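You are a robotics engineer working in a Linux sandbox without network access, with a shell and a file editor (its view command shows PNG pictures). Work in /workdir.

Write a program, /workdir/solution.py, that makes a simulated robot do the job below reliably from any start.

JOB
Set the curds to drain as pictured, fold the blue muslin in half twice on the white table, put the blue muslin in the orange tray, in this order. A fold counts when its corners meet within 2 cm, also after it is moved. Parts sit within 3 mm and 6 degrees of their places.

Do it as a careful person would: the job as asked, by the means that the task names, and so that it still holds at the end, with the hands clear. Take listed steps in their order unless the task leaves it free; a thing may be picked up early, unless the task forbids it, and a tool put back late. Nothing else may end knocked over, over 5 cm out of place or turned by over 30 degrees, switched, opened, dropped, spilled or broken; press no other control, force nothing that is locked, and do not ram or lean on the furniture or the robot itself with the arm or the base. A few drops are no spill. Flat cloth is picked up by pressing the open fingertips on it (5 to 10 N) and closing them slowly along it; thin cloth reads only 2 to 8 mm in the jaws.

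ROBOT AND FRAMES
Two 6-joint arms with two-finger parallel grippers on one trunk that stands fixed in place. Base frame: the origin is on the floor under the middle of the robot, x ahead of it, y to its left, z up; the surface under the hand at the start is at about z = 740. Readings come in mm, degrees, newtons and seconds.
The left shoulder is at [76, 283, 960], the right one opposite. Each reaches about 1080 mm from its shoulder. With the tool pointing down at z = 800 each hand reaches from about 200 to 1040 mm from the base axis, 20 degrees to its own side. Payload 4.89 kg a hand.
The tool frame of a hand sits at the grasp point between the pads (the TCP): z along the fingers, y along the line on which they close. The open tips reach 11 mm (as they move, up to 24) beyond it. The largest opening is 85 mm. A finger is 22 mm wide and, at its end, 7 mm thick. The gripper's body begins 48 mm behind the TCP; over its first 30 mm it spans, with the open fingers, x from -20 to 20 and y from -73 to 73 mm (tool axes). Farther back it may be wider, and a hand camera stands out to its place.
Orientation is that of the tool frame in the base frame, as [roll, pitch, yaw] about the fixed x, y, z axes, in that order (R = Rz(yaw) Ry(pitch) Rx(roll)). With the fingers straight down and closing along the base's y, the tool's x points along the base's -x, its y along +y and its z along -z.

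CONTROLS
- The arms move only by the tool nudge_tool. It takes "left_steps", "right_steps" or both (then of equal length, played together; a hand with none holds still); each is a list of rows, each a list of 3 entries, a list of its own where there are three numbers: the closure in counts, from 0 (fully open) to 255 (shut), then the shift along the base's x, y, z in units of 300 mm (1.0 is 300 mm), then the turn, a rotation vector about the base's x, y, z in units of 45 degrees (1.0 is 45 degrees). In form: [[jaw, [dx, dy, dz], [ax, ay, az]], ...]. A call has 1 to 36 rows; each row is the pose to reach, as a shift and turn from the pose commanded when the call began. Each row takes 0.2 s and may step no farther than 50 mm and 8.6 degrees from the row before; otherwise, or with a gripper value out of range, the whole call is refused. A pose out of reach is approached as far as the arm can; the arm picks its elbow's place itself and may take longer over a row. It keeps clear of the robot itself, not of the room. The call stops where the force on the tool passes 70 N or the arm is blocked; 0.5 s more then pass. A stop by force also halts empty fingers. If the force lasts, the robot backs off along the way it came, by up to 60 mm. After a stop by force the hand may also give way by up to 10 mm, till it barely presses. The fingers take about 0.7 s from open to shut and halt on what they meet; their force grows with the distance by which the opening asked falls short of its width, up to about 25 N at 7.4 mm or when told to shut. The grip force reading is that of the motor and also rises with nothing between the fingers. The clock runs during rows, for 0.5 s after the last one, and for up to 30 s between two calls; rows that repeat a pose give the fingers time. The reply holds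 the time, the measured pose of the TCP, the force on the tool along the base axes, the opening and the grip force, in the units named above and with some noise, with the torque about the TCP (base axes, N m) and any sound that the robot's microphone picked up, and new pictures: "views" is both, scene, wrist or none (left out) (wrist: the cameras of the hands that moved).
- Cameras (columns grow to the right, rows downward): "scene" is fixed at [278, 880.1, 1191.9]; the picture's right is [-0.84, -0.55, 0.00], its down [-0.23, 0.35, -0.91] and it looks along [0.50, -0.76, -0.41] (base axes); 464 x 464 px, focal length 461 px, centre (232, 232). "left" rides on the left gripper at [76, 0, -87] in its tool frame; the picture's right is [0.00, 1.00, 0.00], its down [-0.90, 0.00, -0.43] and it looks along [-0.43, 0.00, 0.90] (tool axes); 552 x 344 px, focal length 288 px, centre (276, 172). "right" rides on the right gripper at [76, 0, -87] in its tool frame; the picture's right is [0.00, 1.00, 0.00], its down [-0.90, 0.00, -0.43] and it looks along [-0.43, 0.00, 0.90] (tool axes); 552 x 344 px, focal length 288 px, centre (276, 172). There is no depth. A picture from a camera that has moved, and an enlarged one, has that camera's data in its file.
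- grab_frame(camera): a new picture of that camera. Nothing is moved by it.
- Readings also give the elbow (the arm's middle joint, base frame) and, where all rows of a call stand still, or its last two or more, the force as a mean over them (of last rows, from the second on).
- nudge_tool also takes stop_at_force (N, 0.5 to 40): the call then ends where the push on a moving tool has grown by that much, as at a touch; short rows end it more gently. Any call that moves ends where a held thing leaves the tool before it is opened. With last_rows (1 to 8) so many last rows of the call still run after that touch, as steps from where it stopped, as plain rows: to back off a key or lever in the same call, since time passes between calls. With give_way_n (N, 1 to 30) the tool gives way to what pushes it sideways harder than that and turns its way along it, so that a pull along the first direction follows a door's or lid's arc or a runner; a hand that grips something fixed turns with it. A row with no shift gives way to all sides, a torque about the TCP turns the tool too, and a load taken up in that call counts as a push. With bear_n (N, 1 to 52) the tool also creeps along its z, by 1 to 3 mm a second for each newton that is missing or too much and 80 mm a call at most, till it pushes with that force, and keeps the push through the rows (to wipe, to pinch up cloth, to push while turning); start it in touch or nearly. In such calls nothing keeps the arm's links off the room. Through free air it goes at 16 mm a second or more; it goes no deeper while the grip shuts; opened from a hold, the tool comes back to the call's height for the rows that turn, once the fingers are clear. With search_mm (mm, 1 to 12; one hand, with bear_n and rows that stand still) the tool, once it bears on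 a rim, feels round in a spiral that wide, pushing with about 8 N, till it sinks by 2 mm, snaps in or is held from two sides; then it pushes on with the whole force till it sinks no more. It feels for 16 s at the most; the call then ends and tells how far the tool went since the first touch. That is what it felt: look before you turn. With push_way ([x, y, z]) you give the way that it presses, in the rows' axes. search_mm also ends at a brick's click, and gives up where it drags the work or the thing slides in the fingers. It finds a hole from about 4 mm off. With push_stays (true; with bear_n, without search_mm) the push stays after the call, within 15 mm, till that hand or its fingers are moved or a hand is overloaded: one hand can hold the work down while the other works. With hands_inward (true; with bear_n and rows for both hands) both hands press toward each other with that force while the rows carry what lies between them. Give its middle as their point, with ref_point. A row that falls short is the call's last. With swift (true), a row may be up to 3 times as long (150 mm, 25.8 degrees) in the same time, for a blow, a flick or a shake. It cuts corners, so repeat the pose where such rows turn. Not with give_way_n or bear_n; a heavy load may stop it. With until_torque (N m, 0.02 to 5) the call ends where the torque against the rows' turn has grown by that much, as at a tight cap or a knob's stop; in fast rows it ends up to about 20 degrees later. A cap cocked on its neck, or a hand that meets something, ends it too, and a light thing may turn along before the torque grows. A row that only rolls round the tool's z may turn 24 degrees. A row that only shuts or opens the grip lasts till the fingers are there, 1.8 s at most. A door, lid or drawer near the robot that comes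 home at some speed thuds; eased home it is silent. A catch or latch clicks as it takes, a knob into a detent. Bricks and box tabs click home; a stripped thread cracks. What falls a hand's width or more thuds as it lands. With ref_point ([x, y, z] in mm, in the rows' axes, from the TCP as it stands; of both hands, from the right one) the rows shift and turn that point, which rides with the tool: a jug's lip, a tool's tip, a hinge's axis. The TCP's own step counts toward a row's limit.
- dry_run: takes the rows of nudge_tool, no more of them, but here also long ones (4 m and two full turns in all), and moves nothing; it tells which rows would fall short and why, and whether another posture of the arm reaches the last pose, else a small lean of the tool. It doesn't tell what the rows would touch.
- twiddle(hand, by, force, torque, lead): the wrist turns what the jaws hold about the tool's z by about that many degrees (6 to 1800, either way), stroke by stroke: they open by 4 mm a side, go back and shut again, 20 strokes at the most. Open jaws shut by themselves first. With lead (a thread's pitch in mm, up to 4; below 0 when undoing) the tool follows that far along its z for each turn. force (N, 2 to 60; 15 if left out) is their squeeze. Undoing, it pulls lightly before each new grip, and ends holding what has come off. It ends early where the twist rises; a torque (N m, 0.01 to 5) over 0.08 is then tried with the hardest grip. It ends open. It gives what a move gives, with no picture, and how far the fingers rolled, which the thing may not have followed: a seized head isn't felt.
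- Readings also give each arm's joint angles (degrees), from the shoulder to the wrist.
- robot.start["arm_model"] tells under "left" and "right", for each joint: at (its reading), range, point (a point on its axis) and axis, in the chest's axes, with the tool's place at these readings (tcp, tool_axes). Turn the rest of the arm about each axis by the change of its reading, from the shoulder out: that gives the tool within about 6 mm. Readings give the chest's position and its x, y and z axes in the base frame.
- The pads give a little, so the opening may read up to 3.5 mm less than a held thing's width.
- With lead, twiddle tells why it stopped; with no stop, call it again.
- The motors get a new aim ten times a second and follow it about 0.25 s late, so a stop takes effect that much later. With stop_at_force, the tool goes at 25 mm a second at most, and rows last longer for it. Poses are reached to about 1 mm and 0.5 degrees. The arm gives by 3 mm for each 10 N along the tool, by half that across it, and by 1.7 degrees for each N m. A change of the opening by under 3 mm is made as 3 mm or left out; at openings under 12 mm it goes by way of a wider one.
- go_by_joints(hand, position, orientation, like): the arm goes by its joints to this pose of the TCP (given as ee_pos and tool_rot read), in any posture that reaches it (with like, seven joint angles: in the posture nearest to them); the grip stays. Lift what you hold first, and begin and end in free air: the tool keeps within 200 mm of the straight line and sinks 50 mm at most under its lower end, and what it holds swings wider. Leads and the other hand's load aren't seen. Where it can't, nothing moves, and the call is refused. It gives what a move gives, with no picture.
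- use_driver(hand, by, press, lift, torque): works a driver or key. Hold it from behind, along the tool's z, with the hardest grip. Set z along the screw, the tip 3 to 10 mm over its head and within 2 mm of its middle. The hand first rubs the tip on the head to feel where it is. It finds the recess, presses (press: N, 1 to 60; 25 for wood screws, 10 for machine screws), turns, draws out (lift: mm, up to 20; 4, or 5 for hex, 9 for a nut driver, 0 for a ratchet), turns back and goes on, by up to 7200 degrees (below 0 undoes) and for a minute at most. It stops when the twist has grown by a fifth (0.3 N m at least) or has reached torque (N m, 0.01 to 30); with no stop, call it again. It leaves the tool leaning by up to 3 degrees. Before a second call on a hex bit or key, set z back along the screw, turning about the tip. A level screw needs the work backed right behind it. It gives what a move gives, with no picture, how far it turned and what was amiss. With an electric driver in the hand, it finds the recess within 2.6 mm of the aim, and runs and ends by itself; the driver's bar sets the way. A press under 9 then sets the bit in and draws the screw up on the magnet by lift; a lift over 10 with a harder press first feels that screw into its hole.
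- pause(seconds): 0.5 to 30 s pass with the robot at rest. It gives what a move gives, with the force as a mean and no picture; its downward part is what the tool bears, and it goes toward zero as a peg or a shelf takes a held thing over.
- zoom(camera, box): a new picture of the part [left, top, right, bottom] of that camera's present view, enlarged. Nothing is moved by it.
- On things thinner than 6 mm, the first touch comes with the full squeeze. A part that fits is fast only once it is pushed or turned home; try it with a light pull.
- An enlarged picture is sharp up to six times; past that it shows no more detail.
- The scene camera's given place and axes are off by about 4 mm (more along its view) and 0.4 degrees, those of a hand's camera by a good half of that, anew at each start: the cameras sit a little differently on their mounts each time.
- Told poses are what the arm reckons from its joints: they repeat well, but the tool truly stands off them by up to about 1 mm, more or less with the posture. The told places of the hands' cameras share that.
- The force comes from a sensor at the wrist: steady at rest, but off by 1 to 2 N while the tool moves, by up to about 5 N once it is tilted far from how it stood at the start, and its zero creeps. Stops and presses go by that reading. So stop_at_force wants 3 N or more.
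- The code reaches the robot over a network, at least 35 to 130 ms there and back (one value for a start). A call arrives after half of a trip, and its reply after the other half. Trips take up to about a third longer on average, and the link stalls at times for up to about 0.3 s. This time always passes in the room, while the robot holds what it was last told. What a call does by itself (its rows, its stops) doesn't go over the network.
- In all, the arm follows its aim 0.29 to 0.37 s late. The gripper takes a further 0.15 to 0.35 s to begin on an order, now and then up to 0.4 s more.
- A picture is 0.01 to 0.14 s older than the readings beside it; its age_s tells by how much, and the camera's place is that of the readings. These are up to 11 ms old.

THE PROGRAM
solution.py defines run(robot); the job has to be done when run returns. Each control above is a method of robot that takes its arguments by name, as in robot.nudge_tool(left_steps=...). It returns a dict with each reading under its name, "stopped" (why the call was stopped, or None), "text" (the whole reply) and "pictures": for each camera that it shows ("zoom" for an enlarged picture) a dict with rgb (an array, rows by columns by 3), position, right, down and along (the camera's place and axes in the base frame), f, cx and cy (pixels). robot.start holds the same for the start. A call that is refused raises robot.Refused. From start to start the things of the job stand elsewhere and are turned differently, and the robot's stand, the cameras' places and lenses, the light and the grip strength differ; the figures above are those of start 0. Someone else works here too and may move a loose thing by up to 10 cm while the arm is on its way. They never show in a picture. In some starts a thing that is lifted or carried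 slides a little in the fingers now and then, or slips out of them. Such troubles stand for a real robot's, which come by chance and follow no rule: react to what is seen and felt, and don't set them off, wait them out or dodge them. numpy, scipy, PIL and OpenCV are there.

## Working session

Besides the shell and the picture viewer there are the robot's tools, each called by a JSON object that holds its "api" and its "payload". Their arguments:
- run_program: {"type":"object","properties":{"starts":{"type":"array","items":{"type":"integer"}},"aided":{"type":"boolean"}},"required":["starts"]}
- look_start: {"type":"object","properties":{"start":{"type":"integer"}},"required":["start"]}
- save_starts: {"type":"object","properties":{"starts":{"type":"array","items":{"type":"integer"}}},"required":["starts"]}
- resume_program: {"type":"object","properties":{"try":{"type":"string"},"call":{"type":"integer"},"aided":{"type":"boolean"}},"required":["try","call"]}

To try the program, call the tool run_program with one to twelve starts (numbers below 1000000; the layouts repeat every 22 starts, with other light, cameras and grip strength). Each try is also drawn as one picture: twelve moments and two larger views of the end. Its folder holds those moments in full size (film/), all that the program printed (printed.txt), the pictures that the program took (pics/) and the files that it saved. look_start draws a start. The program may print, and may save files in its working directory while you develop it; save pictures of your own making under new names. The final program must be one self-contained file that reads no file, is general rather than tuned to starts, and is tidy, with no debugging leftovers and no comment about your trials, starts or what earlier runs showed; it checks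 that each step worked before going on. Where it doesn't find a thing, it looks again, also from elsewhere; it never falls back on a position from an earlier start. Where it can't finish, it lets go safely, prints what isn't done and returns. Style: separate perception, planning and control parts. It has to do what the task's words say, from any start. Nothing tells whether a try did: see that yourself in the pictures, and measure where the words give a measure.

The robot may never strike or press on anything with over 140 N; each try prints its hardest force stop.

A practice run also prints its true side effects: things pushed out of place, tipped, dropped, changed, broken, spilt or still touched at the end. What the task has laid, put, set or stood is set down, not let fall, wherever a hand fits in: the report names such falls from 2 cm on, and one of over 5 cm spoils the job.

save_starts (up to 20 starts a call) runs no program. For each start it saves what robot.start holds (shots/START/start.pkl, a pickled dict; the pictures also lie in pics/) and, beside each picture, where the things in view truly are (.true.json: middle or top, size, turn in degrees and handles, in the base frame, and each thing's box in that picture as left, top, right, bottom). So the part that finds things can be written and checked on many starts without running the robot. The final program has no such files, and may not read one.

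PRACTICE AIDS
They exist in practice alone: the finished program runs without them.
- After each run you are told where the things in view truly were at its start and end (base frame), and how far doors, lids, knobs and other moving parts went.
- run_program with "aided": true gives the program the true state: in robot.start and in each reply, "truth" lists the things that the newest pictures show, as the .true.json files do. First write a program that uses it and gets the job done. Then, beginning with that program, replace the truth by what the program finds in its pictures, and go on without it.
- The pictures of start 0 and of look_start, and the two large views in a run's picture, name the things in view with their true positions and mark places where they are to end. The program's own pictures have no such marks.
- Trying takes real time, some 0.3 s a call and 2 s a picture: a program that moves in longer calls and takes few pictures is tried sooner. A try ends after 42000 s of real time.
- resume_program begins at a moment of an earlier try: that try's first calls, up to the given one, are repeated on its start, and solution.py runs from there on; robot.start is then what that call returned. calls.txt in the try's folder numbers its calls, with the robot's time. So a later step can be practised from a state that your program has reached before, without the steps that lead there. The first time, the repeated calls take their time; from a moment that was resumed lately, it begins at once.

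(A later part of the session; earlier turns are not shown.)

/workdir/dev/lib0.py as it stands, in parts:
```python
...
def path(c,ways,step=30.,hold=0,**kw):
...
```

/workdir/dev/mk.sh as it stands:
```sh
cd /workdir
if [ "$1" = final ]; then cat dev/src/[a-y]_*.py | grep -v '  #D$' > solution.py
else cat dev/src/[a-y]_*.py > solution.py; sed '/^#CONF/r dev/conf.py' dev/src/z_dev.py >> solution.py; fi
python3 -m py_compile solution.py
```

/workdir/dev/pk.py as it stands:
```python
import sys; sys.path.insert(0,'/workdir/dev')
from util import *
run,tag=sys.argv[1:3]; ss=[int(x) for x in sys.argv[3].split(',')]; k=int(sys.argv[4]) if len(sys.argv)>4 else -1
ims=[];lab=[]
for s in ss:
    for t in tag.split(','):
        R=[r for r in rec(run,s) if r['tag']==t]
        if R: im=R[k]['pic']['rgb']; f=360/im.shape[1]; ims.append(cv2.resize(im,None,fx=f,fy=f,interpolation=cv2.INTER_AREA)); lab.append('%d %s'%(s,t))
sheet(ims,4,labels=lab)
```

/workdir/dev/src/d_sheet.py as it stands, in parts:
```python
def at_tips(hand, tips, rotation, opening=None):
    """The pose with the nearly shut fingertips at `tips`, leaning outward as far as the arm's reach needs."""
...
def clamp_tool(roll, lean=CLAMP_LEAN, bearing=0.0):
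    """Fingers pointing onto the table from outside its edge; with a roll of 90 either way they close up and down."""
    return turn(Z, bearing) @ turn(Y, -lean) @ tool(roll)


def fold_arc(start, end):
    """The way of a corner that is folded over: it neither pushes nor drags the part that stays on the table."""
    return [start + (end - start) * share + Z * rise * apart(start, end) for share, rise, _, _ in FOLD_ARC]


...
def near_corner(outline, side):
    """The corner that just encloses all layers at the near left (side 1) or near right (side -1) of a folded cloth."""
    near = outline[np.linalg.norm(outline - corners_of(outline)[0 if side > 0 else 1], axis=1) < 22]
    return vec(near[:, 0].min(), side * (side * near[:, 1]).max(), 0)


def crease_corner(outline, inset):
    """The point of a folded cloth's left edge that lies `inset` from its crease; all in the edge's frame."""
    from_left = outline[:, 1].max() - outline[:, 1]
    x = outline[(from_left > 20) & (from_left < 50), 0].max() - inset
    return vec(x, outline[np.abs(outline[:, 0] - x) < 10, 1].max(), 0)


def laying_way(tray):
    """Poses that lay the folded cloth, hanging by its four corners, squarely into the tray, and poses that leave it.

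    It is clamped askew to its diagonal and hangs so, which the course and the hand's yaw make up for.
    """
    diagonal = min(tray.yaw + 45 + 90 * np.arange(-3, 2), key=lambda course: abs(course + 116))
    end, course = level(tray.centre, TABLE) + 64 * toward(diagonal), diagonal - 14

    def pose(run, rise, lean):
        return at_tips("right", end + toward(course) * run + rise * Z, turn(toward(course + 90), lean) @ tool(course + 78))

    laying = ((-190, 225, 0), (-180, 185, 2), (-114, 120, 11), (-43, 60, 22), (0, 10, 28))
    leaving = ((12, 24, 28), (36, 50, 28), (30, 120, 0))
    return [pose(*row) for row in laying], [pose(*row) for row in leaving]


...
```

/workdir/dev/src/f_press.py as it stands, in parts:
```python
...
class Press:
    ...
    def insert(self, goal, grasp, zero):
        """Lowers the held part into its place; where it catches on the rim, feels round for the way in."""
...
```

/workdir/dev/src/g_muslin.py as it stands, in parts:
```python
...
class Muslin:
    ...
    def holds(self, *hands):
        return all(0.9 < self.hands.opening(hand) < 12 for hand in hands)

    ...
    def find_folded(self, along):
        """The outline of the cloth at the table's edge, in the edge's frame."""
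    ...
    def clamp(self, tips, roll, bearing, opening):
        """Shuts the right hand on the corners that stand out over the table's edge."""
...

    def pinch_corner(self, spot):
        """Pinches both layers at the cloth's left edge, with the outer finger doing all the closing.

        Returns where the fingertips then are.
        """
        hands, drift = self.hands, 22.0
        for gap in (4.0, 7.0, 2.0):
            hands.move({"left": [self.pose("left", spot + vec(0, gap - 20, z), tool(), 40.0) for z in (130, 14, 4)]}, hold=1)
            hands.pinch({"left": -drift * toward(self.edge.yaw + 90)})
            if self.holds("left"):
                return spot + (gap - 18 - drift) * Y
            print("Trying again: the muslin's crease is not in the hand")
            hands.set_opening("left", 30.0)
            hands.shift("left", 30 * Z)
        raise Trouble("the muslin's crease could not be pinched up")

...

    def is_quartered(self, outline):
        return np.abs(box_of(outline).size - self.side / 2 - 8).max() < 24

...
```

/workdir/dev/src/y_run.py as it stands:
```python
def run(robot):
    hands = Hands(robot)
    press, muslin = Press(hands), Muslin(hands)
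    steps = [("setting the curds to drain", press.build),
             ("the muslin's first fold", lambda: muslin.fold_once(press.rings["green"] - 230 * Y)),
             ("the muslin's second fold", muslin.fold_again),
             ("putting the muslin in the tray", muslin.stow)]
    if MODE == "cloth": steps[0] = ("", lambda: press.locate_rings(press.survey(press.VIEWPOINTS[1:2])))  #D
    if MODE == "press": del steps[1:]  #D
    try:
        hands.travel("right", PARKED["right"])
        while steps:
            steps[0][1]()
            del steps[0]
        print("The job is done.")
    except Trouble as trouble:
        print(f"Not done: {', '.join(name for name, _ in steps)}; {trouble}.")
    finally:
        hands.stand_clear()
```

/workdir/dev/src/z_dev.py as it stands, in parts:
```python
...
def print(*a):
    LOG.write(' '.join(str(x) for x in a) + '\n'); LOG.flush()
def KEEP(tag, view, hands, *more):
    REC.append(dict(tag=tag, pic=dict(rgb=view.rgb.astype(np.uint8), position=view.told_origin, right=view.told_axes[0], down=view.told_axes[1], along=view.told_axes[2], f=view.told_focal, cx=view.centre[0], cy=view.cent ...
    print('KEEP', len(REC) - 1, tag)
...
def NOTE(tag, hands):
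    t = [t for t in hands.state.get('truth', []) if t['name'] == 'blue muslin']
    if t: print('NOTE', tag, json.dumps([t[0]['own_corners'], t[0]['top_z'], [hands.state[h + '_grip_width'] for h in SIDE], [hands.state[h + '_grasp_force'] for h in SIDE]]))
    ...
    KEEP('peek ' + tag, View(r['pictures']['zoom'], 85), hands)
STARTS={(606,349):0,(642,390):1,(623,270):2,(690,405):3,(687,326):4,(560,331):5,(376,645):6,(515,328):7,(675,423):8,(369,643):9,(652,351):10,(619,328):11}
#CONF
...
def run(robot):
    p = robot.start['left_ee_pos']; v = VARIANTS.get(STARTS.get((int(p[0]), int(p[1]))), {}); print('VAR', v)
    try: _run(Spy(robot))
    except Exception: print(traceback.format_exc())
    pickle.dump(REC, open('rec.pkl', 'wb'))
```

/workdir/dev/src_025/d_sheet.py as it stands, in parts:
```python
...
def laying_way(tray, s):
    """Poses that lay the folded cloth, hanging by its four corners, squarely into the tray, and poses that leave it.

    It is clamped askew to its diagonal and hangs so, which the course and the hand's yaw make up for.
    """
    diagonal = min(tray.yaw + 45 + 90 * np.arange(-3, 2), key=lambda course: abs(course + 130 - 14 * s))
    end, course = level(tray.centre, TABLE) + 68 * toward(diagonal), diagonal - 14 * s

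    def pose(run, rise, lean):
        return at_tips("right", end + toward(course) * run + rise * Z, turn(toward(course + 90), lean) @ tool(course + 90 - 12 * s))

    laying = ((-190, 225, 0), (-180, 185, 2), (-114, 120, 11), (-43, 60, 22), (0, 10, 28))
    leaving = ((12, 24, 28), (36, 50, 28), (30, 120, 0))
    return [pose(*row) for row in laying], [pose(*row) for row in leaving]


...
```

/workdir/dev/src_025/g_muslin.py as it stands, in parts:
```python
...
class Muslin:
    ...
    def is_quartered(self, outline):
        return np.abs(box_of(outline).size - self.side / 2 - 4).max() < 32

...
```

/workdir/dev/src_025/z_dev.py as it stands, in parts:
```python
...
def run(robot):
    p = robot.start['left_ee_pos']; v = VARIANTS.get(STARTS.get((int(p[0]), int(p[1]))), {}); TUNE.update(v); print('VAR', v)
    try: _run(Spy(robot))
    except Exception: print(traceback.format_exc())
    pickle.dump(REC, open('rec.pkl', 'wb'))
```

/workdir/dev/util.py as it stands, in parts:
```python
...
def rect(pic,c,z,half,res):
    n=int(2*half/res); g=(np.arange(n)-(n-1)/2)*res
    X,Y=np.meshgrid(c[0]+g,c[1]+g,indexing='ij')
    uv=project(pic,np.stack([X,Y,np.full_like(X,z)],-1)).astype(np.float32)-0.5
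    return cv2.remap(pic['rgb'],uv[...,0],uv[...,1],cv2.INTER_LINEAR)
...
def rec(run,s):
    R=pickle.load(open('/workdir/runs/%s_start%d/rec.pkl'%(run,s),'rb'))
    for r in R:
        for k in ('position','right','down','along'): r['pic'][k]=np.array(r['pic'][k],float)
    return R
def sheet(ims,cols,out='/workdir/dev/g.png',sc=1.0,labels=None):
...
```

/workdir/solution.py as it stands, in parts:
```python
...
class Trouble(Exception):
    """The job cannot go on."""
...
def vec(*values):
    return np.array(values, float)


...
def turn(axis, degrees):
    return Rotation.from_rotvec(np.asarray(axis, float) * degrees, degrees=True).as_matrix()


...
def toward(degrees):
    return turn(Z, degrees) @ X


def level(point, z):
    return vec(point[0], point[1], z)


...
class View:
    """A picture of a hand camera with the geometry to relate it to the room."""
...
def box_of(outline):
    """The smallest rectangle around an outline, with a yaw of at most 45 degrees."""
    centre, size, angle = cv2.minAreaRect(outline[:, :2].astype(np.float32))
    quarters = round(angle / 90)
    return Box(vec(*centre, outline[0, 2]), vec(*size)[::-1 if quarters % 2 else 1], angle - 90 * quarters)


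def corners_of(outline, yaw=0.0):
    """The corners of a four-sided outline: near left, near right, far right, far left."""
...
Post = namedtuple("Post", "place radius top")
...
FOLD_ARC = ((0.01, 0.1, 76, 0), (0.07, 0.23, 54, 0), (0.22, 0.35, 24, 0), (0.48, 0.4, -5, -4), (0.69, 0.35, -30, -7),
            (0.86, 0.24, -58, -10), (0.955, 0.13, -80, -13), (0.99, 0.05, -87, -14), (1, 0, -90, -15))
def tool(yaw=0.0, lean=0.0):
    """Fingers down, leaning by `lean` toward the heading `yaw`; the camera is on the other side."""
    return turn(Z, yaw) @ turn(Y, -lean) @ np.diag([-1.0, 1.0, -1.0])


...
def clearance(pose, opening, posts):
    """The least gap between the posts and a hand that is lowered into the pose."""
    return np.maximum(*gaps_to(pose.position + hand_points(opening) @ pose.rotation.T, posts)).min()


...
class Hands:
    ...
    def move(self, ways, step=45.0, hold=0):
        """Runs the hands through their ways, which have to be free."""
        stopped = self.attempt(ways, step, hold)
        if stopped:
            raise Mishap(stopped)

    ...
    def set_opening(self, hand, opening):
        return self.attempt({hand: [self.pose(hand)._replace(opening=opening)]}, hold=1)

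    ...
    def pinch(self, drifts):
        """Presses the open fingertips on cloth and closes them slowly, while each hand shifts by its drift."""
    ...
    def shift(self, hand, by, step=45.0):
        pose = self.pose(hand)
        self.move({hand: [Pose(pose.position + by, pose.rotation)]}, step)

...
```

View /workdir/dev/g.png

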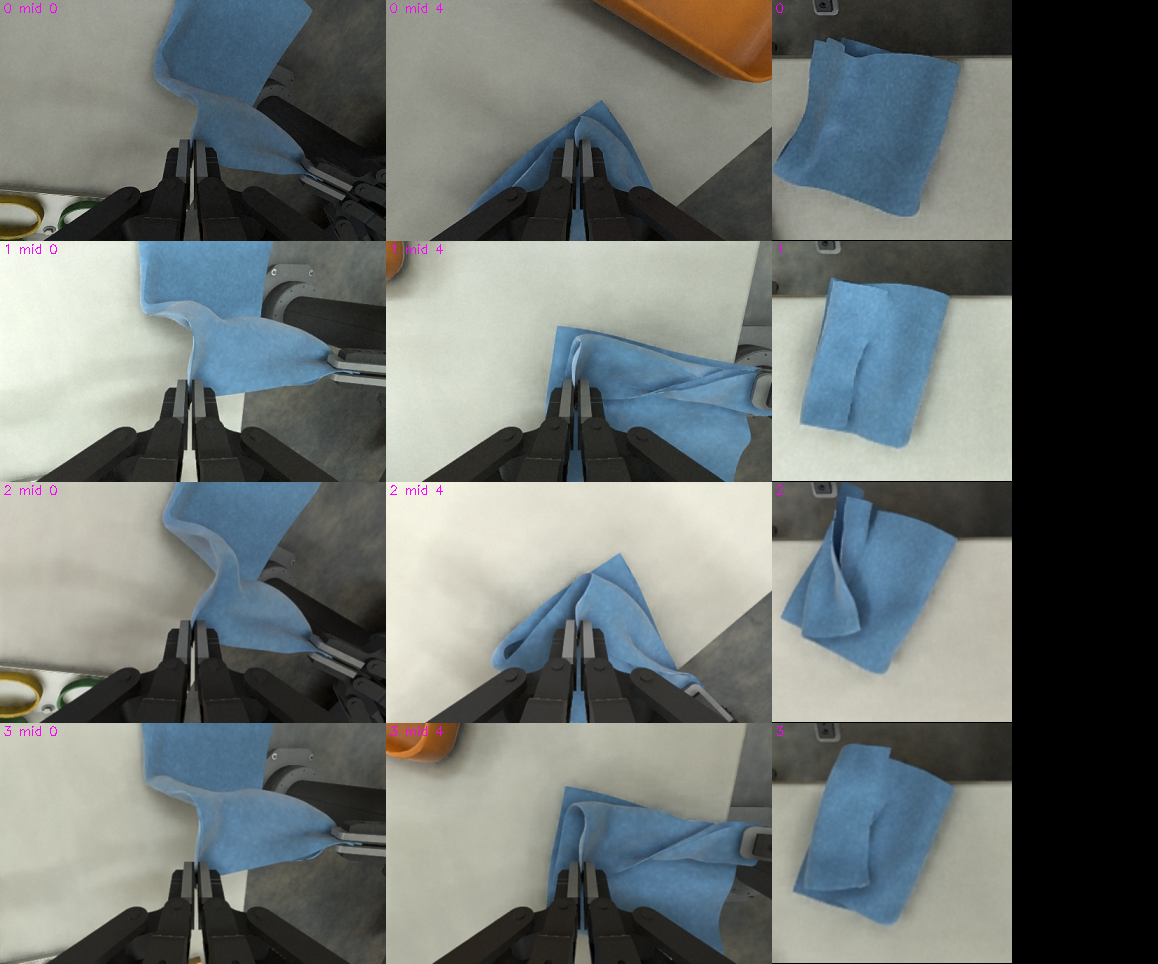

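```bash
cd /workdir && python3 dev/pk.py 024 folded 0,1,2,5,6,7,9,12,13,14,15 && python3 - <<'E'
import sys; sys.path.insert(0,'/workdir/dev')
from util import *
print([r['tag'] for r in rec('024',6)][-12:])
E
grep -n "clampA" -B8 -A28 runs/024_start6/log.txt | cut -c1-220
```

```text
['held weight', 'held weight', 'check weight', 'held weight', 'held weight', 'check weight', 'flat', 'flat', 'folded', 'folded', 'tray', 'end']
244-#199 313.3 left [626.1, -85.1, 1024.4] [179.5, 0.1, 179.4] F [0.3, 0.4, -0.4] w 85.1 0.1  
245-KEEP 32 folded
246-FOLD1 [ -13.    38.9  -17.4 -265.2  129.9 -276.7  138.    24.9] Box(centre=array([  55.9, -118.6,    0. ]), size=array([160.6, 314.2]), yaw=-1.4215240478515625)
247-#201 316.0 right [527.8, 24.3, 793.0] [-119.9, -0.1, -90.3] F [-0.6, 0.9, -2.6] w 49.2 0.1  
248-#202 317.7 right [578.8, 23.7, 752.1] [-119.9, -0.1, -89.9] F [-0.7, 0.9, -3.4] w 49.2 0.1  
249-#203 318.6 right [578.6, 24.6, 753.0] [-119.9, -0.1, -90.4] F [-0.6, 0.9, -2.3] w 49.2 0.1  
250-#204 320.5 right [578.7, 24.8, 754.9] [-119.6, 0.1, -90.5] F [0.7, 0.3, 0.9] w 2.1 30.2  
251-   CLOTH [[590, 39, 749], [582, -263, 739], [584, -268, 734], [595, 33, 746]] 754.0 0.53
252:NOTE clampA [[[590.0, 39.0, 749.0], [582.0, -263.0, 739.0], [584.0, -268.0, 734.0], [595.0, 33.0, 746.0]], 754.0, [85.1, 2.1], [0.1, 30.2]]
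253-#205 323.2 left [726.4, 11.6, 767.8] [-179.7, -0.2, 179.8] F [0.0, -0.5, 0.4] w 40.5 0.0  
254-#206 324.9 left [726.5, 11.1, 762.6] [-179.3, -0.1, 179.8] F [-1.7, 0.4, 7.8] w 40.9 1.2  
255-#207 328.2 left [725.3, -9.6, 766.9] [-179.9, -0.2, -179.9] F [-4.3, 3.5, 8.7] w 2.9 9.8  
256-   CLOTH [[591, 39, 749], [586, -262, 740], [587, -267, 739], [596, 33, 746]] 757.0 0.5
257-NOTE pinchB [[[591.0, 39.0, 749.0], [586.0, -262.0, 740.0], [587.0, -267.0, 739.0], [596.0, 33.0, 746.0]], 757.0, [2.9, 2.1], [9.8, 29.5]]
258-#208 331.7 left [720.2, -107.4, 848.3] [-175.9, -0.5, 179.5] F [-6.7, 0.2, 1.3] w 2.5 9.3  
259-#208 331.7 right [575.7, -109.0, 868.6] [171.0, 60.2, 170.0] F [5.3, 1.7, -4.6] w 2.1 29.8  
260-   CLOTH [[593, -110, 874], [586, -264, 739], [587, -269, 739], [596, -109, 869]] 874.0 0.3
261-NOTE mid [[[593.0, -110.0, 874.0], [586.0, -264.0, 739.0], [587.0, -269.0, 739.0], [596.0, -109.0, 869.0]], 874.0, [2.5, 2.1], [9.3, 29.8]]
262-#209 335.4 left [717.3, -209.8, 777.1] [-164.7, -0.1, -180.0] F [-11.8, -4.8, 0.0] w 2.5 9.3  
263-#209 335.4 right [574.2, -252.3, 770.5] [119.3, -0.4, 90.3] F [11.2, 5.9, -1.2] w 2.5 30.8  
264-   CLOTH [[585, -263, 764], [583, -262, 740], [584, -267, 738], [590, -264, 762]] 768.0 0.24
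265-NOTE mid [[[585.0, -263.0, 764.0], [583.0, -262.0, 740.0], [584.0, -267.0, 738.0], [590.0, -264.0, 762.0]], 768.0, [2.5, 2.5], [9.3, 30.8]]
266-NOTE arc [[[585.0, -263.0, 764.0], [583.0, -262.0, 740.0], [584.0, -267.0, 738.0], [590.0, -264.0, 762.0]], 768.0, [2.5, 2.5], [9.3, 30.8]]
267-#210 338.1 left [714.8, -211.3, 776.4] [-164.6, -0.3, -179.9] F [-0.3, 0.0, -0.6] w 30.4 0.1  
268-   CLOTH [[581, -265, 763], [579, -258, 740], [580, -263, 734], [586, -266, 761]] 782.0 0.24
269-#211 340.6 left [678.0, -89.4, 955.6] [179.7, 1.0, 179.6] F [0.4, -0.4, -0.2] w 85.1 0.1  
270-#212 342.3 right [570.1, -253.9, 768.6] [120.0, -0.3, 90.1] F [0.3, 1.6, -3.6] w 16.0 0.1  
271-   CLOTH [[576, -262, 758], [579, -257, 734], [581, -262, 732], [589, -262, 762]] 770.0 0.24
272-NOTE open [[[576.0, -262.0, 758.0], [579.0, -257.0, 734.0], [581.0, -262.0, 732.0], [589.0, -262.0, 762.0]], 770.0, [85.1, 16.0], [0.0, 0.1]]
273-#213 344.4 right [514.3, -253.7, 754.4] [119.9, 0.2, 89.7] F [-0.6, 1.1, -2.8] w 44.8 0.0  
274-   CLOTH [[583, -289, 735], [578, -258, 739], [580, -263, 735], [598, -274, 758]] 768.0 0.26
275-#214 345.9 left [626.4, -164.3, 1024.1] [179.8, -0.4, 179.6] F [0.2, -0.1, -0.3] w 85.1 0.0  
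276-KEEP 33 folded
277-NOTE fold2 [[[583.0, -289.0, 735.0], [578.0, -258.0, 739.0], [580.0, -263.0, 735.0], [598.0, -274.0, 758.0]], 768.0, [85.1, 44.8], [0.0, 0.1]]
278-FOLD2 [ -15.1 -129.   -19.4 -285.1  126.1 -281.4  134.3 -160.4] Box(centre=array([  54.9, -211.8,    0. ]), size=array([160.3, 159.2]), yaw=-4.206695556640625)
279-#216 349.2 left [600.3, 250.3, 1000.3] [-179.9, 0.3, -179.6] F [0.0, -0.1, 0.0] w 85.1 0.1  
280-#217 351.3 right [574.1, -272.4, 751.5] [120.4, -0.2, 114.9] F [0.2, 2.5, -2.6] w 60.4 0.1  
```

View /workdir/dev/g.png

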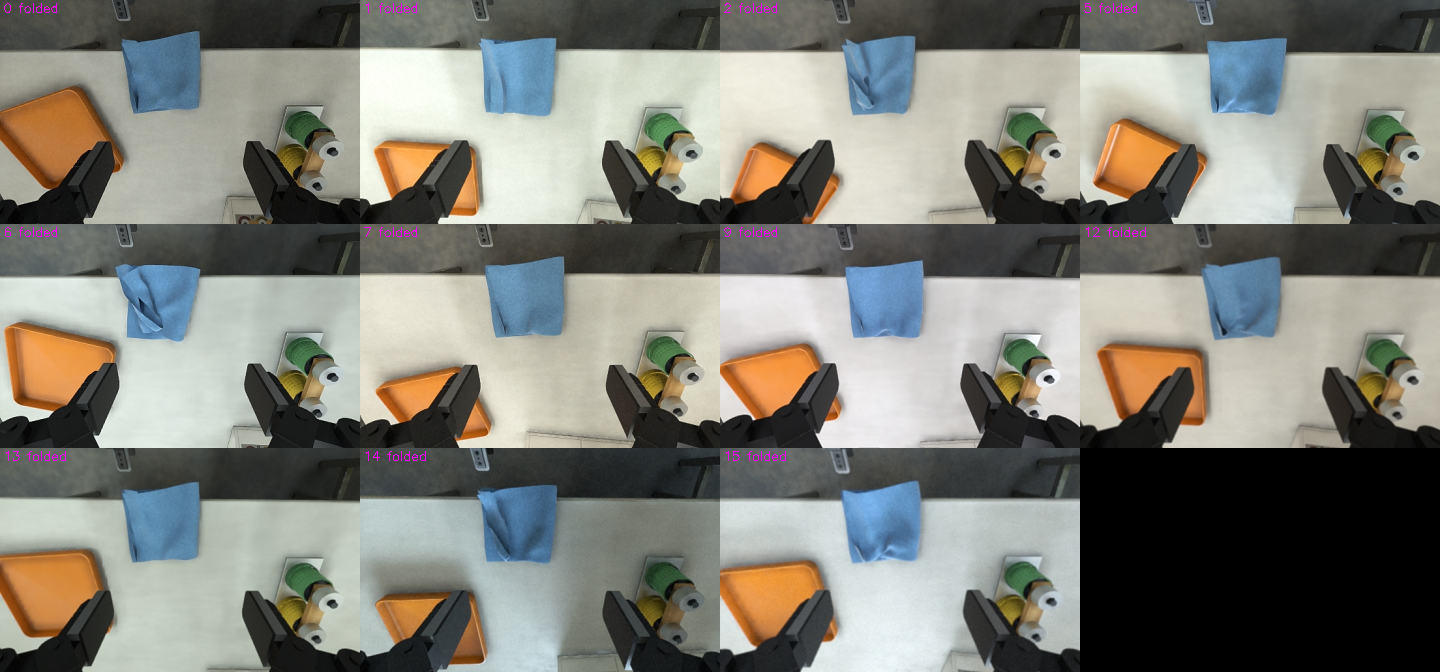

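```bash
cd /workdir && for r in 012 013 014 015 016 017 018 019 020 021 022 023; do echo "== $r: $(ls -d runs/${r}_start* | wc -l)"; cat runs/${r}_start*/log.txt | grep '^VAR' | sort -u | tr -d "'" | cut -c5-130 | tr '\n' ';' | cut -c1-600; echo; done; python3 - <<'E'
import sys; sys.path.insert(0,'/workdir/dev')
from util import *
for run in ('020','021','022','023'):
    try: print(run,[r['tag'] for r in rec(run,1)])
    except Exception as e: print(run,e)
ims=[];lab=[]
for s in (0,1,2,5,6,7,9,12,13,14,15):
    r=[r for r in rec('024',s) if r['tag']=='folded'][-1]
    ims.append(rect(r['pic'],(660,-205),748,115,0.65)); lab.append(s)
sheet(ims,4,labels=lab)
E
```

```text
== 012: 5

== 013: 5

== 014: 6

== 015: 6

== 016: 6

== 017: 12

== 018: 8

== 019: 12

== 020: 4

== 021: 12
{inset1: 0, drift: 20, trail: 0};{inset1: 19, jump: 8, lean1: 25};{inset1: 19};{inset1: 3, lean1: 40, high: 12};{inset1: 3};{inset1: 6, jump: 8};{inset1: 6, lean1: 25, drift: 24};{inset1: 6, over: 29, jump: 8, high: 24};{inset1: 6, over: 32, drop: 10};{inset1: 6, sweep: 8, trail: 45};{inset1: 9, jump: 8};{inset1: 9, sweep: 6, trail: 0};

== 022: 12
{arc: a, inset: 10, tilt: 2.5};{arc: a, inset: 10, trail: 45, drop: 24};{arc: a, tilt: 2.5, trail: 60, drop: 36};{arc: b, inset: 10, tilt: 2.5, gape: 16, trail: 60, drop: 32};{arc: b, inset: 10, trail: 60, drop: 36};{arc: b, tilt: 2.5};{arc: c, inset: 10, tilt: 2.5, trail: 45, drop: 24};{arc: c, inset: 10};{arc: c, tilt: 2.5, gape: 16};{arc: d, inset: 10, gape: 16};{arc: d, inset: 10, tilt: 2.5, trail: 60, drop: 36};{arc: d, tilt: 2.5, trail: 45, drop: 24};

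== 023: 12
{arc: a, rolls: (82, 62, 30, -3, -30, -58, -80, -87, -90), trail: 45, drop: 16};{arc: a, rolls: (82, 62, 30, -3, -30, -58, -80, -87, -90)};{arc: e, gape: 14, trail: 45, last: 52};{arc: e, rolls: (82, 62, 30, -3, -30, -58, -80, -87, -90), drop: 9};{arc: e, rolls: (82, 62, 30, -3, -30, -58, -80, -87, -90)};{arc: e, trail: 45};{arc: e};{arc: f, gape: 14};{arc: f, rolls: (82, 62, 30, -3, -30, -58, -80, -87, -90), drop: 9, trail: 30};{arc: f, rolls: (82, 62, 30, -3, -30, -58, -80, -87, -90)};{arc: f, trail: 45, last: 52};{arc: f};

020 ['flat', 'flat', 'flat', 'flat', 'folded', 'folded']
021 ['flat', 'flat', 'folded', 'peek arc', 'folded', 'peek clamp4', 'hang', 'peek laid', 'end', 'peek end']
022 ['flat', 'flat', 'folded', 'folded', 'hang', 'peek laid', 'end', 'peek end']
023 ['flat', 'flat', 'folded', 'mid4 left', 'mid4 right', 'mid5 left', 'mid5 right', 'folded', 'hang', 'peek laid', 'end', 'peek end']
```

View /workdir/dev/g.png

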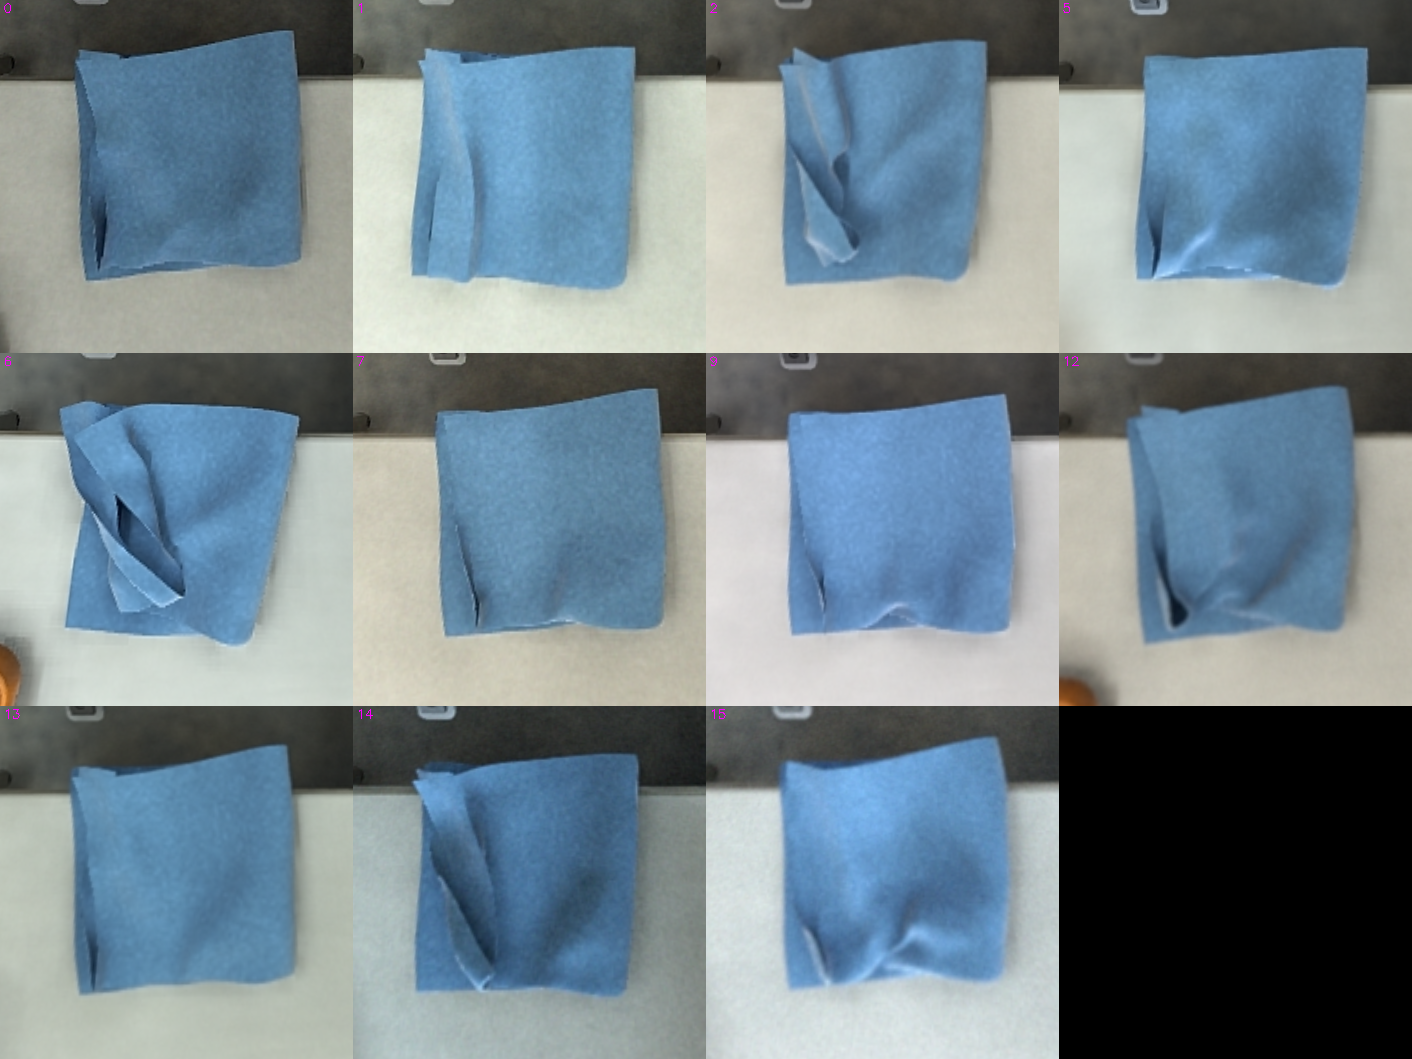

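```bash
cd /workdir && python3 - <<'E'
import sys; sys.path.insert(0,'/workdir/dev')
from util import *
ims=[];lab=[]
for s in range(12):
    try: R=rec('023',s)
    except: continue
    q=[r for r in R if r['tag']=='mid5 left']
    if not q: continue
    im=q[0]['pic']['rgb']; ims.append(cv2.resize(im[150:300,200:350],None,fx=2,fy=2,interpolation=cv2.INTER_CUBIC)); lab.append('%d w%.1f'%(s,q[0]['opening']))
sheet(ims,4,labels=lab)
E
```

```text
(no output)
```

View /workdir/dev/g.png

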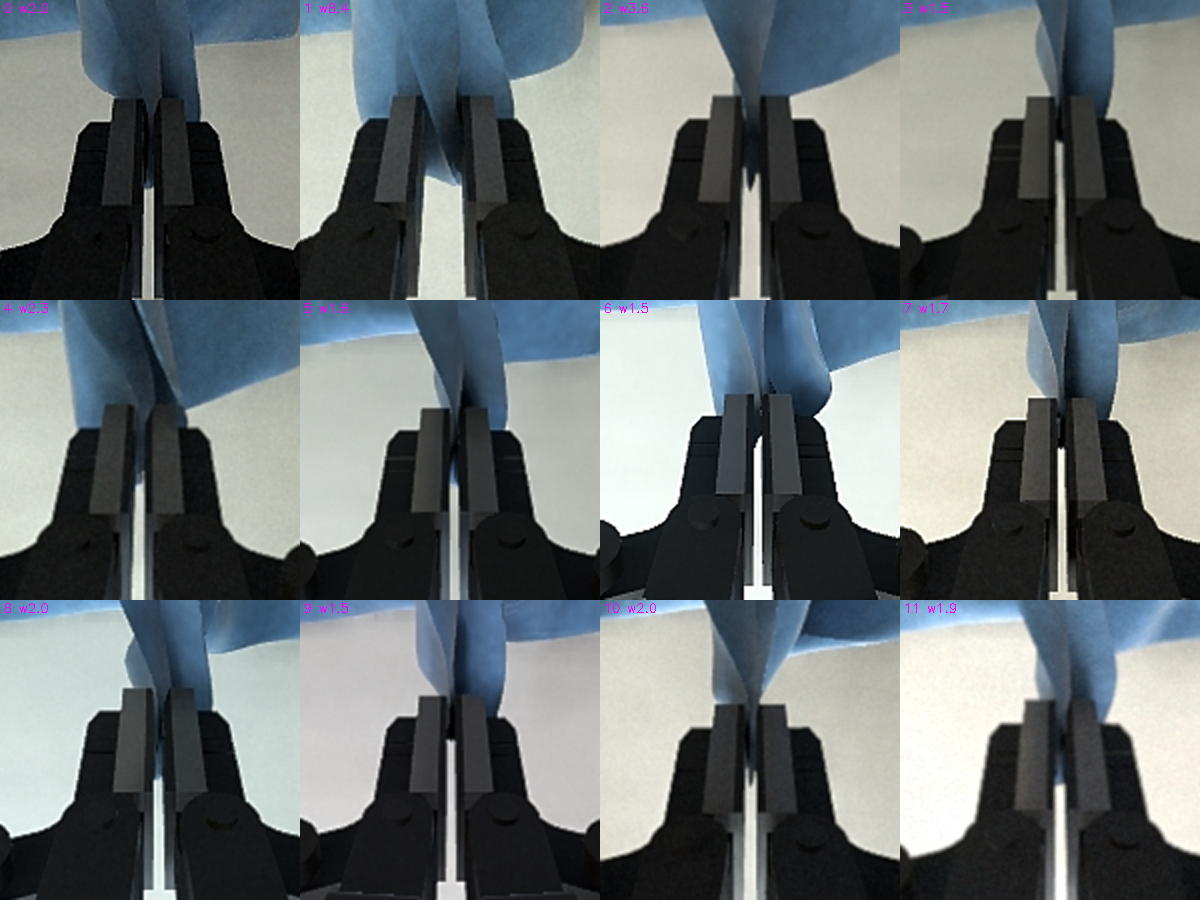

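```bash
cd /workdir && python3 - <<'E'
import glob,re
for d in sorted(glob.glob('runs/02[34]_start*')):
    L=open(d+'/log.txt').read().split('\n')
    i=[k for k,l in enumerate(L) if l.startswith('NOTE clampA')]
    if not i: continue
    out=[]
    for l in L[i[0]:]:
        if l.startswith('NOTE arc'): break
        m=re.match(r'#\d+ \S+ (\w+) \[(.*?)\] \[.*?\] F \[(.*?)\] w (\S+) (\S+)',l)
        if m and float(m[4])<15: out.append('%s F(%s) w%s/%s'%(m[1][0],','.join('%d'%round(float(x)) for x in m[3].split(',')),m[4],int(float(m[5]))))
    print(d[5:],' | '.join(out))
E
```

```text
023_start0 l F(-4,4,10) w2.4/25 | l F(-9,1,1) w2.0/24 | r F(6,1,-5) w2.0/24 | l F(-12,-1,2) w2.0/25 | r F(9,2,-5) w2.0/24 | l F(-16,-6,1) w2.0/24 | r F(12,6,-2) w2.4/24
023_start1 l F(-3,2,6) w8.7/12 | l F(-5,1,0) w8.4/10 | r F(5,2,-1) w2.0/28 | l F(-6,0,1) w8.4/11 | r F(6,3,-1) w2.0/28 | l F(-8,-3,1) w8.1/9 | r F(9,5,0) w2.0/28
023_start10 l F(-4,3,8) w8.0/14 | l F(-4,0,0) w2.0/28 | r F(4,1,4) w2.0/29 | l F(-5,0,1) w2.0/28 | r F(4,2,5) w2.0/28 | l F(-8,-2,3) w2.4/29 | r F(8,4,7) w2.0/29
023_start11 l F(-3,3,8) w8.0/12 | l F(-4,1,1) w1.9/22 | r F(6,2,-3) w1.9/23 | l F(-6,0,1) w1.9/22 | r F(7,3,-3) w1.9/23 | l F(-10,-3,3) w1.9/22 | r F(11,5,-1) w1.9/22
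023_start2 l F(-2,3,7) w3.6/8 | l F(-3,0,0) w3.6/7 | r F(2,1,3) w2.0/29 | l F(-2,0,0) w3.6/7 | r F(1,2,3) w2.0/29 | l F(-5,-3,0) w3.6/7 | r F(4,4,4) w2.0/29
023_start3 l F(-3,2,8) w8.0/16 | l F(-2,-1,0) w1.5/40 | r F(2,-4,2) w2.0/41 | l F(-2,0,0) w1.5/40 | r F(2,-5,2) w2.0/40 | l F(-5,-3,2) w1.5/41 | r F(4,-2,3) w2.0/40
023_start4 l F(-3,4,8) w2.3/23 | l F(-5,1,0) w2.3/24 | r F(7,-2,-2) w2.0/31 | l F(-6,0,1) w2.3/24 | r F(8,0,-3) w2.0/30 | l F(-9,-4,2) w2.3/24 | r F(11,3,0) w2.0/31
023_start5 l F(-4,4,6) w7.2/14 | l F(-4,0,0) w1.6/32 | r F(4,-1,-2) w2.0/31 | l F(-4,-1,0) w1.6/32 | r F(5,0,-2) w2.0/31 | l F(-8,-4,1) w1.6/32 | r F(8,2,1) w2.0/32
023_start6 l F(-3,4,8) w7.6/20 | l F(-5,1,1) w1.5/32 | r F(4,1,-5) w2.1/32 | l F(-5,0,1) w1.5/32 | r F(4,2,-3) w2.1/32 | l F(-7,-3,1) w1.5/32 | r F(7,4,-3) w2.1/32
023_start7 l F(-4,4,8) w7.5/20 | l F(-4,1,0) w1.7/36 | r F(3,3,-1) w2.0/35 | l F(-3,1,0) w1.7/35 | r F(3,4,-1) w2.0/35 | l F(-7,-2,3) w1.7/35 | r F(6,5,0) w2.0/35
023_start8 l F(-4,2,8) w2.0/25 | l F(-5,0,1) w2.0/25 | r F(6,-1,0) w2.0/25 | l F(-7,0,1) w2.0/26 | r F(8,0,0) w2.0/25 | l F(-10,-3,1) w2.0/25 | r F(10,4,2) w2.0/25
023_start9 l F(-4,3,9) w8.1/18 | l F(-4,0,0) w1.5/30 | r F(1,-2,3) w1.9/30 | l F(-4,0,1) w1.5/31 | r F(1,-1,4) w1.9/30 | l F(-4,-1,2) w1.5/30 | r F(2,-1,5) w1.9/30
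024_start0 l F(-5,4,6) w3.5/4 | l F(-5,1,1) w2.0/24 | r F(2,0,-5) w2.0/24 | l F(-7,-2,4) w2.0/24 | r F(4,3,-2) w2.4/24
024_start1 l F(-3,3,6) w8.4/14 | l F(-6,0,0) w8.1/13 | r F(6,2,-1) w2.0/28 | l F(-7,-4,1) w7.5/12 | r F(8,5,1) w2.0/28
024_start12 l F(-5,4,7) w3.1/5 | l F(-5,0,1) w2.5/4 | r F(6,-1,-2) w1.9/34 | l F(-4,-2,0) w2.8/5 | r F(6,1,-1) w1.9/34
024_start13 l F(-4,3,8) w6.8/7 | l F(-3,-1,0) w2.3/19 | r F(5,0,2) w1.9/20 | l F(-6,-2,3) w2.3/19 | r F(7,3,3) w2.3/20
024_start14 l F(-5,4,9) w6.8/16 | l F(-6,0,0) w2.1/31 | r F(5,1,0) w2.1/32 | l F(-9,-3,3) w2.1/31 | r F(8,4,2) w2.1/31
024_start15 l F(-4,2,7) w6.8/19 | l F(-4,0,1) w2.0/9 | r F(3,0,-5) w2.0/23 | l F(-8,-3,1) w2.0/8 | r F(6,2,-4) w2.4/23
024_start2 l F(-4,3,6) w4.0/4 | l F(-3,1,0) w2.0/29 | r F(2,1,2) w2.0/28 | l F(-5,-2,1) w2.0/29 | r F(4,3,4) w2.0/28
024_start3 l F(-4,2,8) w8.0/16 | l F(0,0,0) w0.0/32 | r F(0,-4,2) w2.0/41 | l F(0,-1,0) w0.0/32 | r F(-1,-4,3) w2.0/40
024_start5 l F(-6,4,8) w2.0/31 | l F(-6,0,1) w2.0/32 | r F(7,-1,-3) w2.0/32 | l F(-9,-3,0) w2.0/31 | r F(11,3,-1) w2.0/32
024_start6 l F(-4,4,9) w2.9/9 | l F(-7,0,1) w2.5/9 | r F(5,2,-5) w2.1/29 | l F(-12,-5,0) w2.5/9 | r F(11,6,-1) w2.5/30
024_start7 l F(-4,4,8) w7.5/21 | l F(-4,0,0) w1.7/35 | r F(3,2,-1) w2.0/35 | l F(-5,-1,2) w1.7/35 | r F(4,5,0) w2.0/35
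024_start9 l F(-3,2,6) w8.1/18 | l F(-4,0,0) w1.5/30 | r F(1,-2,3) w1.9/31 | l F(-4,0,2) w1.5/30 | r F(2,-1,5) w1.9/30
```

```bash
cd /workdir && python3 - <<'E'
import re
p='dev/src/g_muslin.py'; s=open(p).read()
a=s.index('    def pinch_corner(self, spot):'); b=s.index('    def is_quartered')
new='''    def pinch_corner(self):
        """Pinches the crease's left end, with the outer finger doing all the closing.

        Returns where the fingertips then are.
        """
        hands, T = self.hands, TUNE
        outward, opening = toward(T["yaw"] + 90), T["opening"]
        spot = crease_corner(self.outline, 16.0) + 16 * X - (T["inset"] * X if T["yaw"] == 0 else 12 * Y if T["yaw"] < -50 else 2 * outward)
        drift = -(opening / 2 + 2) * T["share"] * outward
        for gap in (T["gap"], T["gap"] - 3, T["gap"] + 3):
            middle = spot + (gap - opening / 2) * outward
            hands.move({"left": [self.pose("left", middle + z * Z, tool(T["yaw"]), opening) for z in (130, 14, 4)]}, hold=1)
            GLANCE(hands, "before")  #D
            hands.pinch({"left": turn(Z, self.edge.yaw) @ (drift - T["slide"] * X)})
            if self.holds("left"):
                return middle + drift + 2 * outward
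            print("Trying again: the muslin's crease is not in the hand")
            hands.set_opening("left", 30.0)
            hands.shift("left", 30 * Z)
        raise Trouble("the muslin's crease could not be pinched up")

    def fold_again(self):
        """Takes the left end of the folded cloth in both hands and lays it on the right end."""
        hands, T = self.hands, TUNE
        near_left, near_right = near_corner(self.outline, 1), near_corner(self.outline, -1)
        mirror = (near_left[1] + near_right[1]) / 2

        def opposite(point):
            return vec(point[0] + near_right[0] - near_left[0], 2 * mirror - point[1], 0)

        corner = vec(-3, near_left[1] - 16, 1)
        hands.move({"right": [self.pose("right", corner + vec(-50, 0, 40), clamp_tool(90), 50.0)]}, 40.0)
        self.clamp(corner, 90, 0, 50.0)
        NOTE("clampA", hands)  #D
        if T["lift"]:
            hands.move({"right": [self.pose("right", corner + vec(T["lift"] / 5, -T["lift"] / 4, T["lift"]), clamp_tool(60))]}, 25.0)
        crease = self.pinch_corner()
        NOTE("pinchB", hands)  #D
        GLANCE(hands, "pinch")  #D
        corner_end, crease_end = opposite(corner) + vec(1, -2, 16), opposite(crease) + vec(-T["slack_end"], T["short"], T["high"])
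        ways = {"left": [self.pose("left", tips, turn(X, row[3] * T["lean"]) @ tool(T["yaw"] * (1 - 2 * row[0])))
                         for tips, row in zip(fold_arc(crease - T["slack"] * X, crease_end), FOLD_ARC)],
                "right": [self.pose("right", tips, clamp_tool(row[2]))
                          for tips, row in zip(fold_arc(corner, corner_end), FOLD_ARC)]}
        for half in (slice(0, 4), slice(4, None)):
            hands.move({hand: way[half] for hand, way in ways.items()}, 22.0, hold=1)
            NOTE("mid", hands)  #D
            GLANCE(hands, "mid")  #D
        NOTE("arc", hands)  #D
        hands.set_opening("left", T["gape"])
        GLANCE(hands, "open")  #D
        outward, rotation = toward(-90 - T["yaw"]), turn(X, FOLD_ARC[-1][3] * T["lean"]) @ tool(-T["yaw"])
        swept = level(crease_end + T["sweep"] * outward + T["slack_end"] * X, T["low"])
        hands.move({"left": [self.pose("left", tips, rotation) for tips in (level(crease_end + 8 * outward, T["low"]), swept, swept + 45 * Z)]}, 15.0)
        hands.move({"left": [self.pose("left", vec(70, mirror + 20, 190), tool(), 85.0)]}, 35.0)
        hands.set_opening("right", 16.0)
        NOTE("open", hands)  #D
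        hands.move({"right": [self.pose("right", corner_end + vec(x, 0, z), clamp_tool(-90), opening)
                              for x, z, opening in ((-15, -2, None), (-50, -4, None), (-58, -14, 45.0))]}, 25.0)
        self.outline = self.find_folded(mirror - 50)
        NOTE("fold2", hands)  #D
        print("FOLD2", corners_of(self.outline)[:, :2].ravel(), box_of(self.outline))  #D
        if not self.is_quartered(self.outline):
            raise Trouble("the second fold came out askew")

'''
s=s[:a]+new+s[b:]
s=s.replace("return np.abs(box_of(outline).size - self.side / 2 - 8).max() < 24","return np.abs(box_of(outline).size - self.side / 2 - 4).max() < 32")
open(p,'w').write(s)
p='dev/src/y_run.py'; s=open(p).read()
s=s.replace('''    if MODE == "cloth": steps[0]''','''    if MODE == "fold": del steps[3:]  #D
    if MODE in ("cloth", "fold"): steps[0]''')
open(p,'w').write(s)
p='dev/src/z_dev.py'; s=open(p).read()
s=s.replace("{}); print('VAR', v)","{}); TUNE.update(v); print('VAR', v)")
s=s.replace("STARTS={","""def GLANCE(hands, tag):
    r = hands.robot.zoom(camera='left', box=[176, 130, 376, 290])
    KEEP('g ' + tag, View(r['pictures']['zoom'], hands.opening('left')), hands)
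STARTS={""")
open(p,'w').write(s)
p='dev/src/d_sheet.py'; s=open(p).read()
s=s.replace("+ 64 * toward(diagonal)","+ 68 * toward(diagonal)")
open(p,'w').write(s)
E
cat > dev/conf.py <<'E'
MODE = "fold"
TUNE = dict(yaw=0, opening=40.0, gap=4.0, inset=16, share=1.0, slide=6, slack=9, slack_end=7, short=2, high=14, lean=0, gape=24.0, sweep=45, low=13, lift=0)
D = dict(yaw=-45, slide=0, slack=5, slack_end=3)
VARIANTS = {0: {}, 1: {}, 2: dict(D, opening=44.0), 3: dict(D, opening=44.0), 4: dict(D, opening=36.0, gap=-12), 5: dict(D, opening=36.0, gap=-12, share=0),
            6: dict(gap=-9, opening=32.0), 7: dict(gap=-9, opening=32.0, share=0), 8: dict(D, yaw=-62, opening=36.0, slack=0, slack_end=0), 9: dict(opening=30.0),
            10: dict(lift=50, inset=20, slide=0), 11: dict(lift=50, inset=16, slide=0, opening=34.0)}
E
sh dev/mk.sh && python3 - <<'E'
import sys; sys.path.insert(0,'/workdir')
import solution as S, numpy as np
from solution import *
posts=[Post(vec(759,105,748),29,808),Post(vec(759,105,748),21,843),Post(vec(759,105,748),7,852),Post(vec(750,105,0),18,823),Post(vec(845,105,748),29,808)]
for yaw,op,gap in ((0,40,4),(-45,44,4),(-62,36,4)):
    o=toward(yaw+90); C=vec(739,28,740); spot=C-(16*X if yaw==0 else 12*Y if yaw<-50 else 2*o)
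    p=at_tips('left',spot+(gap-op/2)*o,tool(yaw),op)
    print(yaw,clearance(p,op,posts))
E
```

```text
(no output)
```

```bash
cd /workdir && sh dev/mk.sh; mkdir -p /tmp/w && cd /tmp/w && python3 - <<'E'
import sys; sys.path.insert(0,'/workdir')
from solution import *
import builtins
posts=[Post(vec(759,105,748),29,808),Post(vec(759,105,748),21,843),Post(vec(759,105,748),7,852),Post(vec(750,105,0),18,823),Post(vec(845,105,748),29,808)]
for yaw,op,gap in ((0,40,4),(-45,44,4),(-62,36,4)):
    o=toward(yaw+90); C=vec(739,28,740); spot=C-(16*X if yaw==0 else 12*Y if yaw<-50 else 2*o)
    p=at_tips('left',spot+(gap-op/2)*o,tool(yaw),op)
    builtins.print(yaw,clearance(p,op,posts))
E
```

```text
0 14.011626335213137
-45 11.940682387870154
-62 25.642626386190045
```

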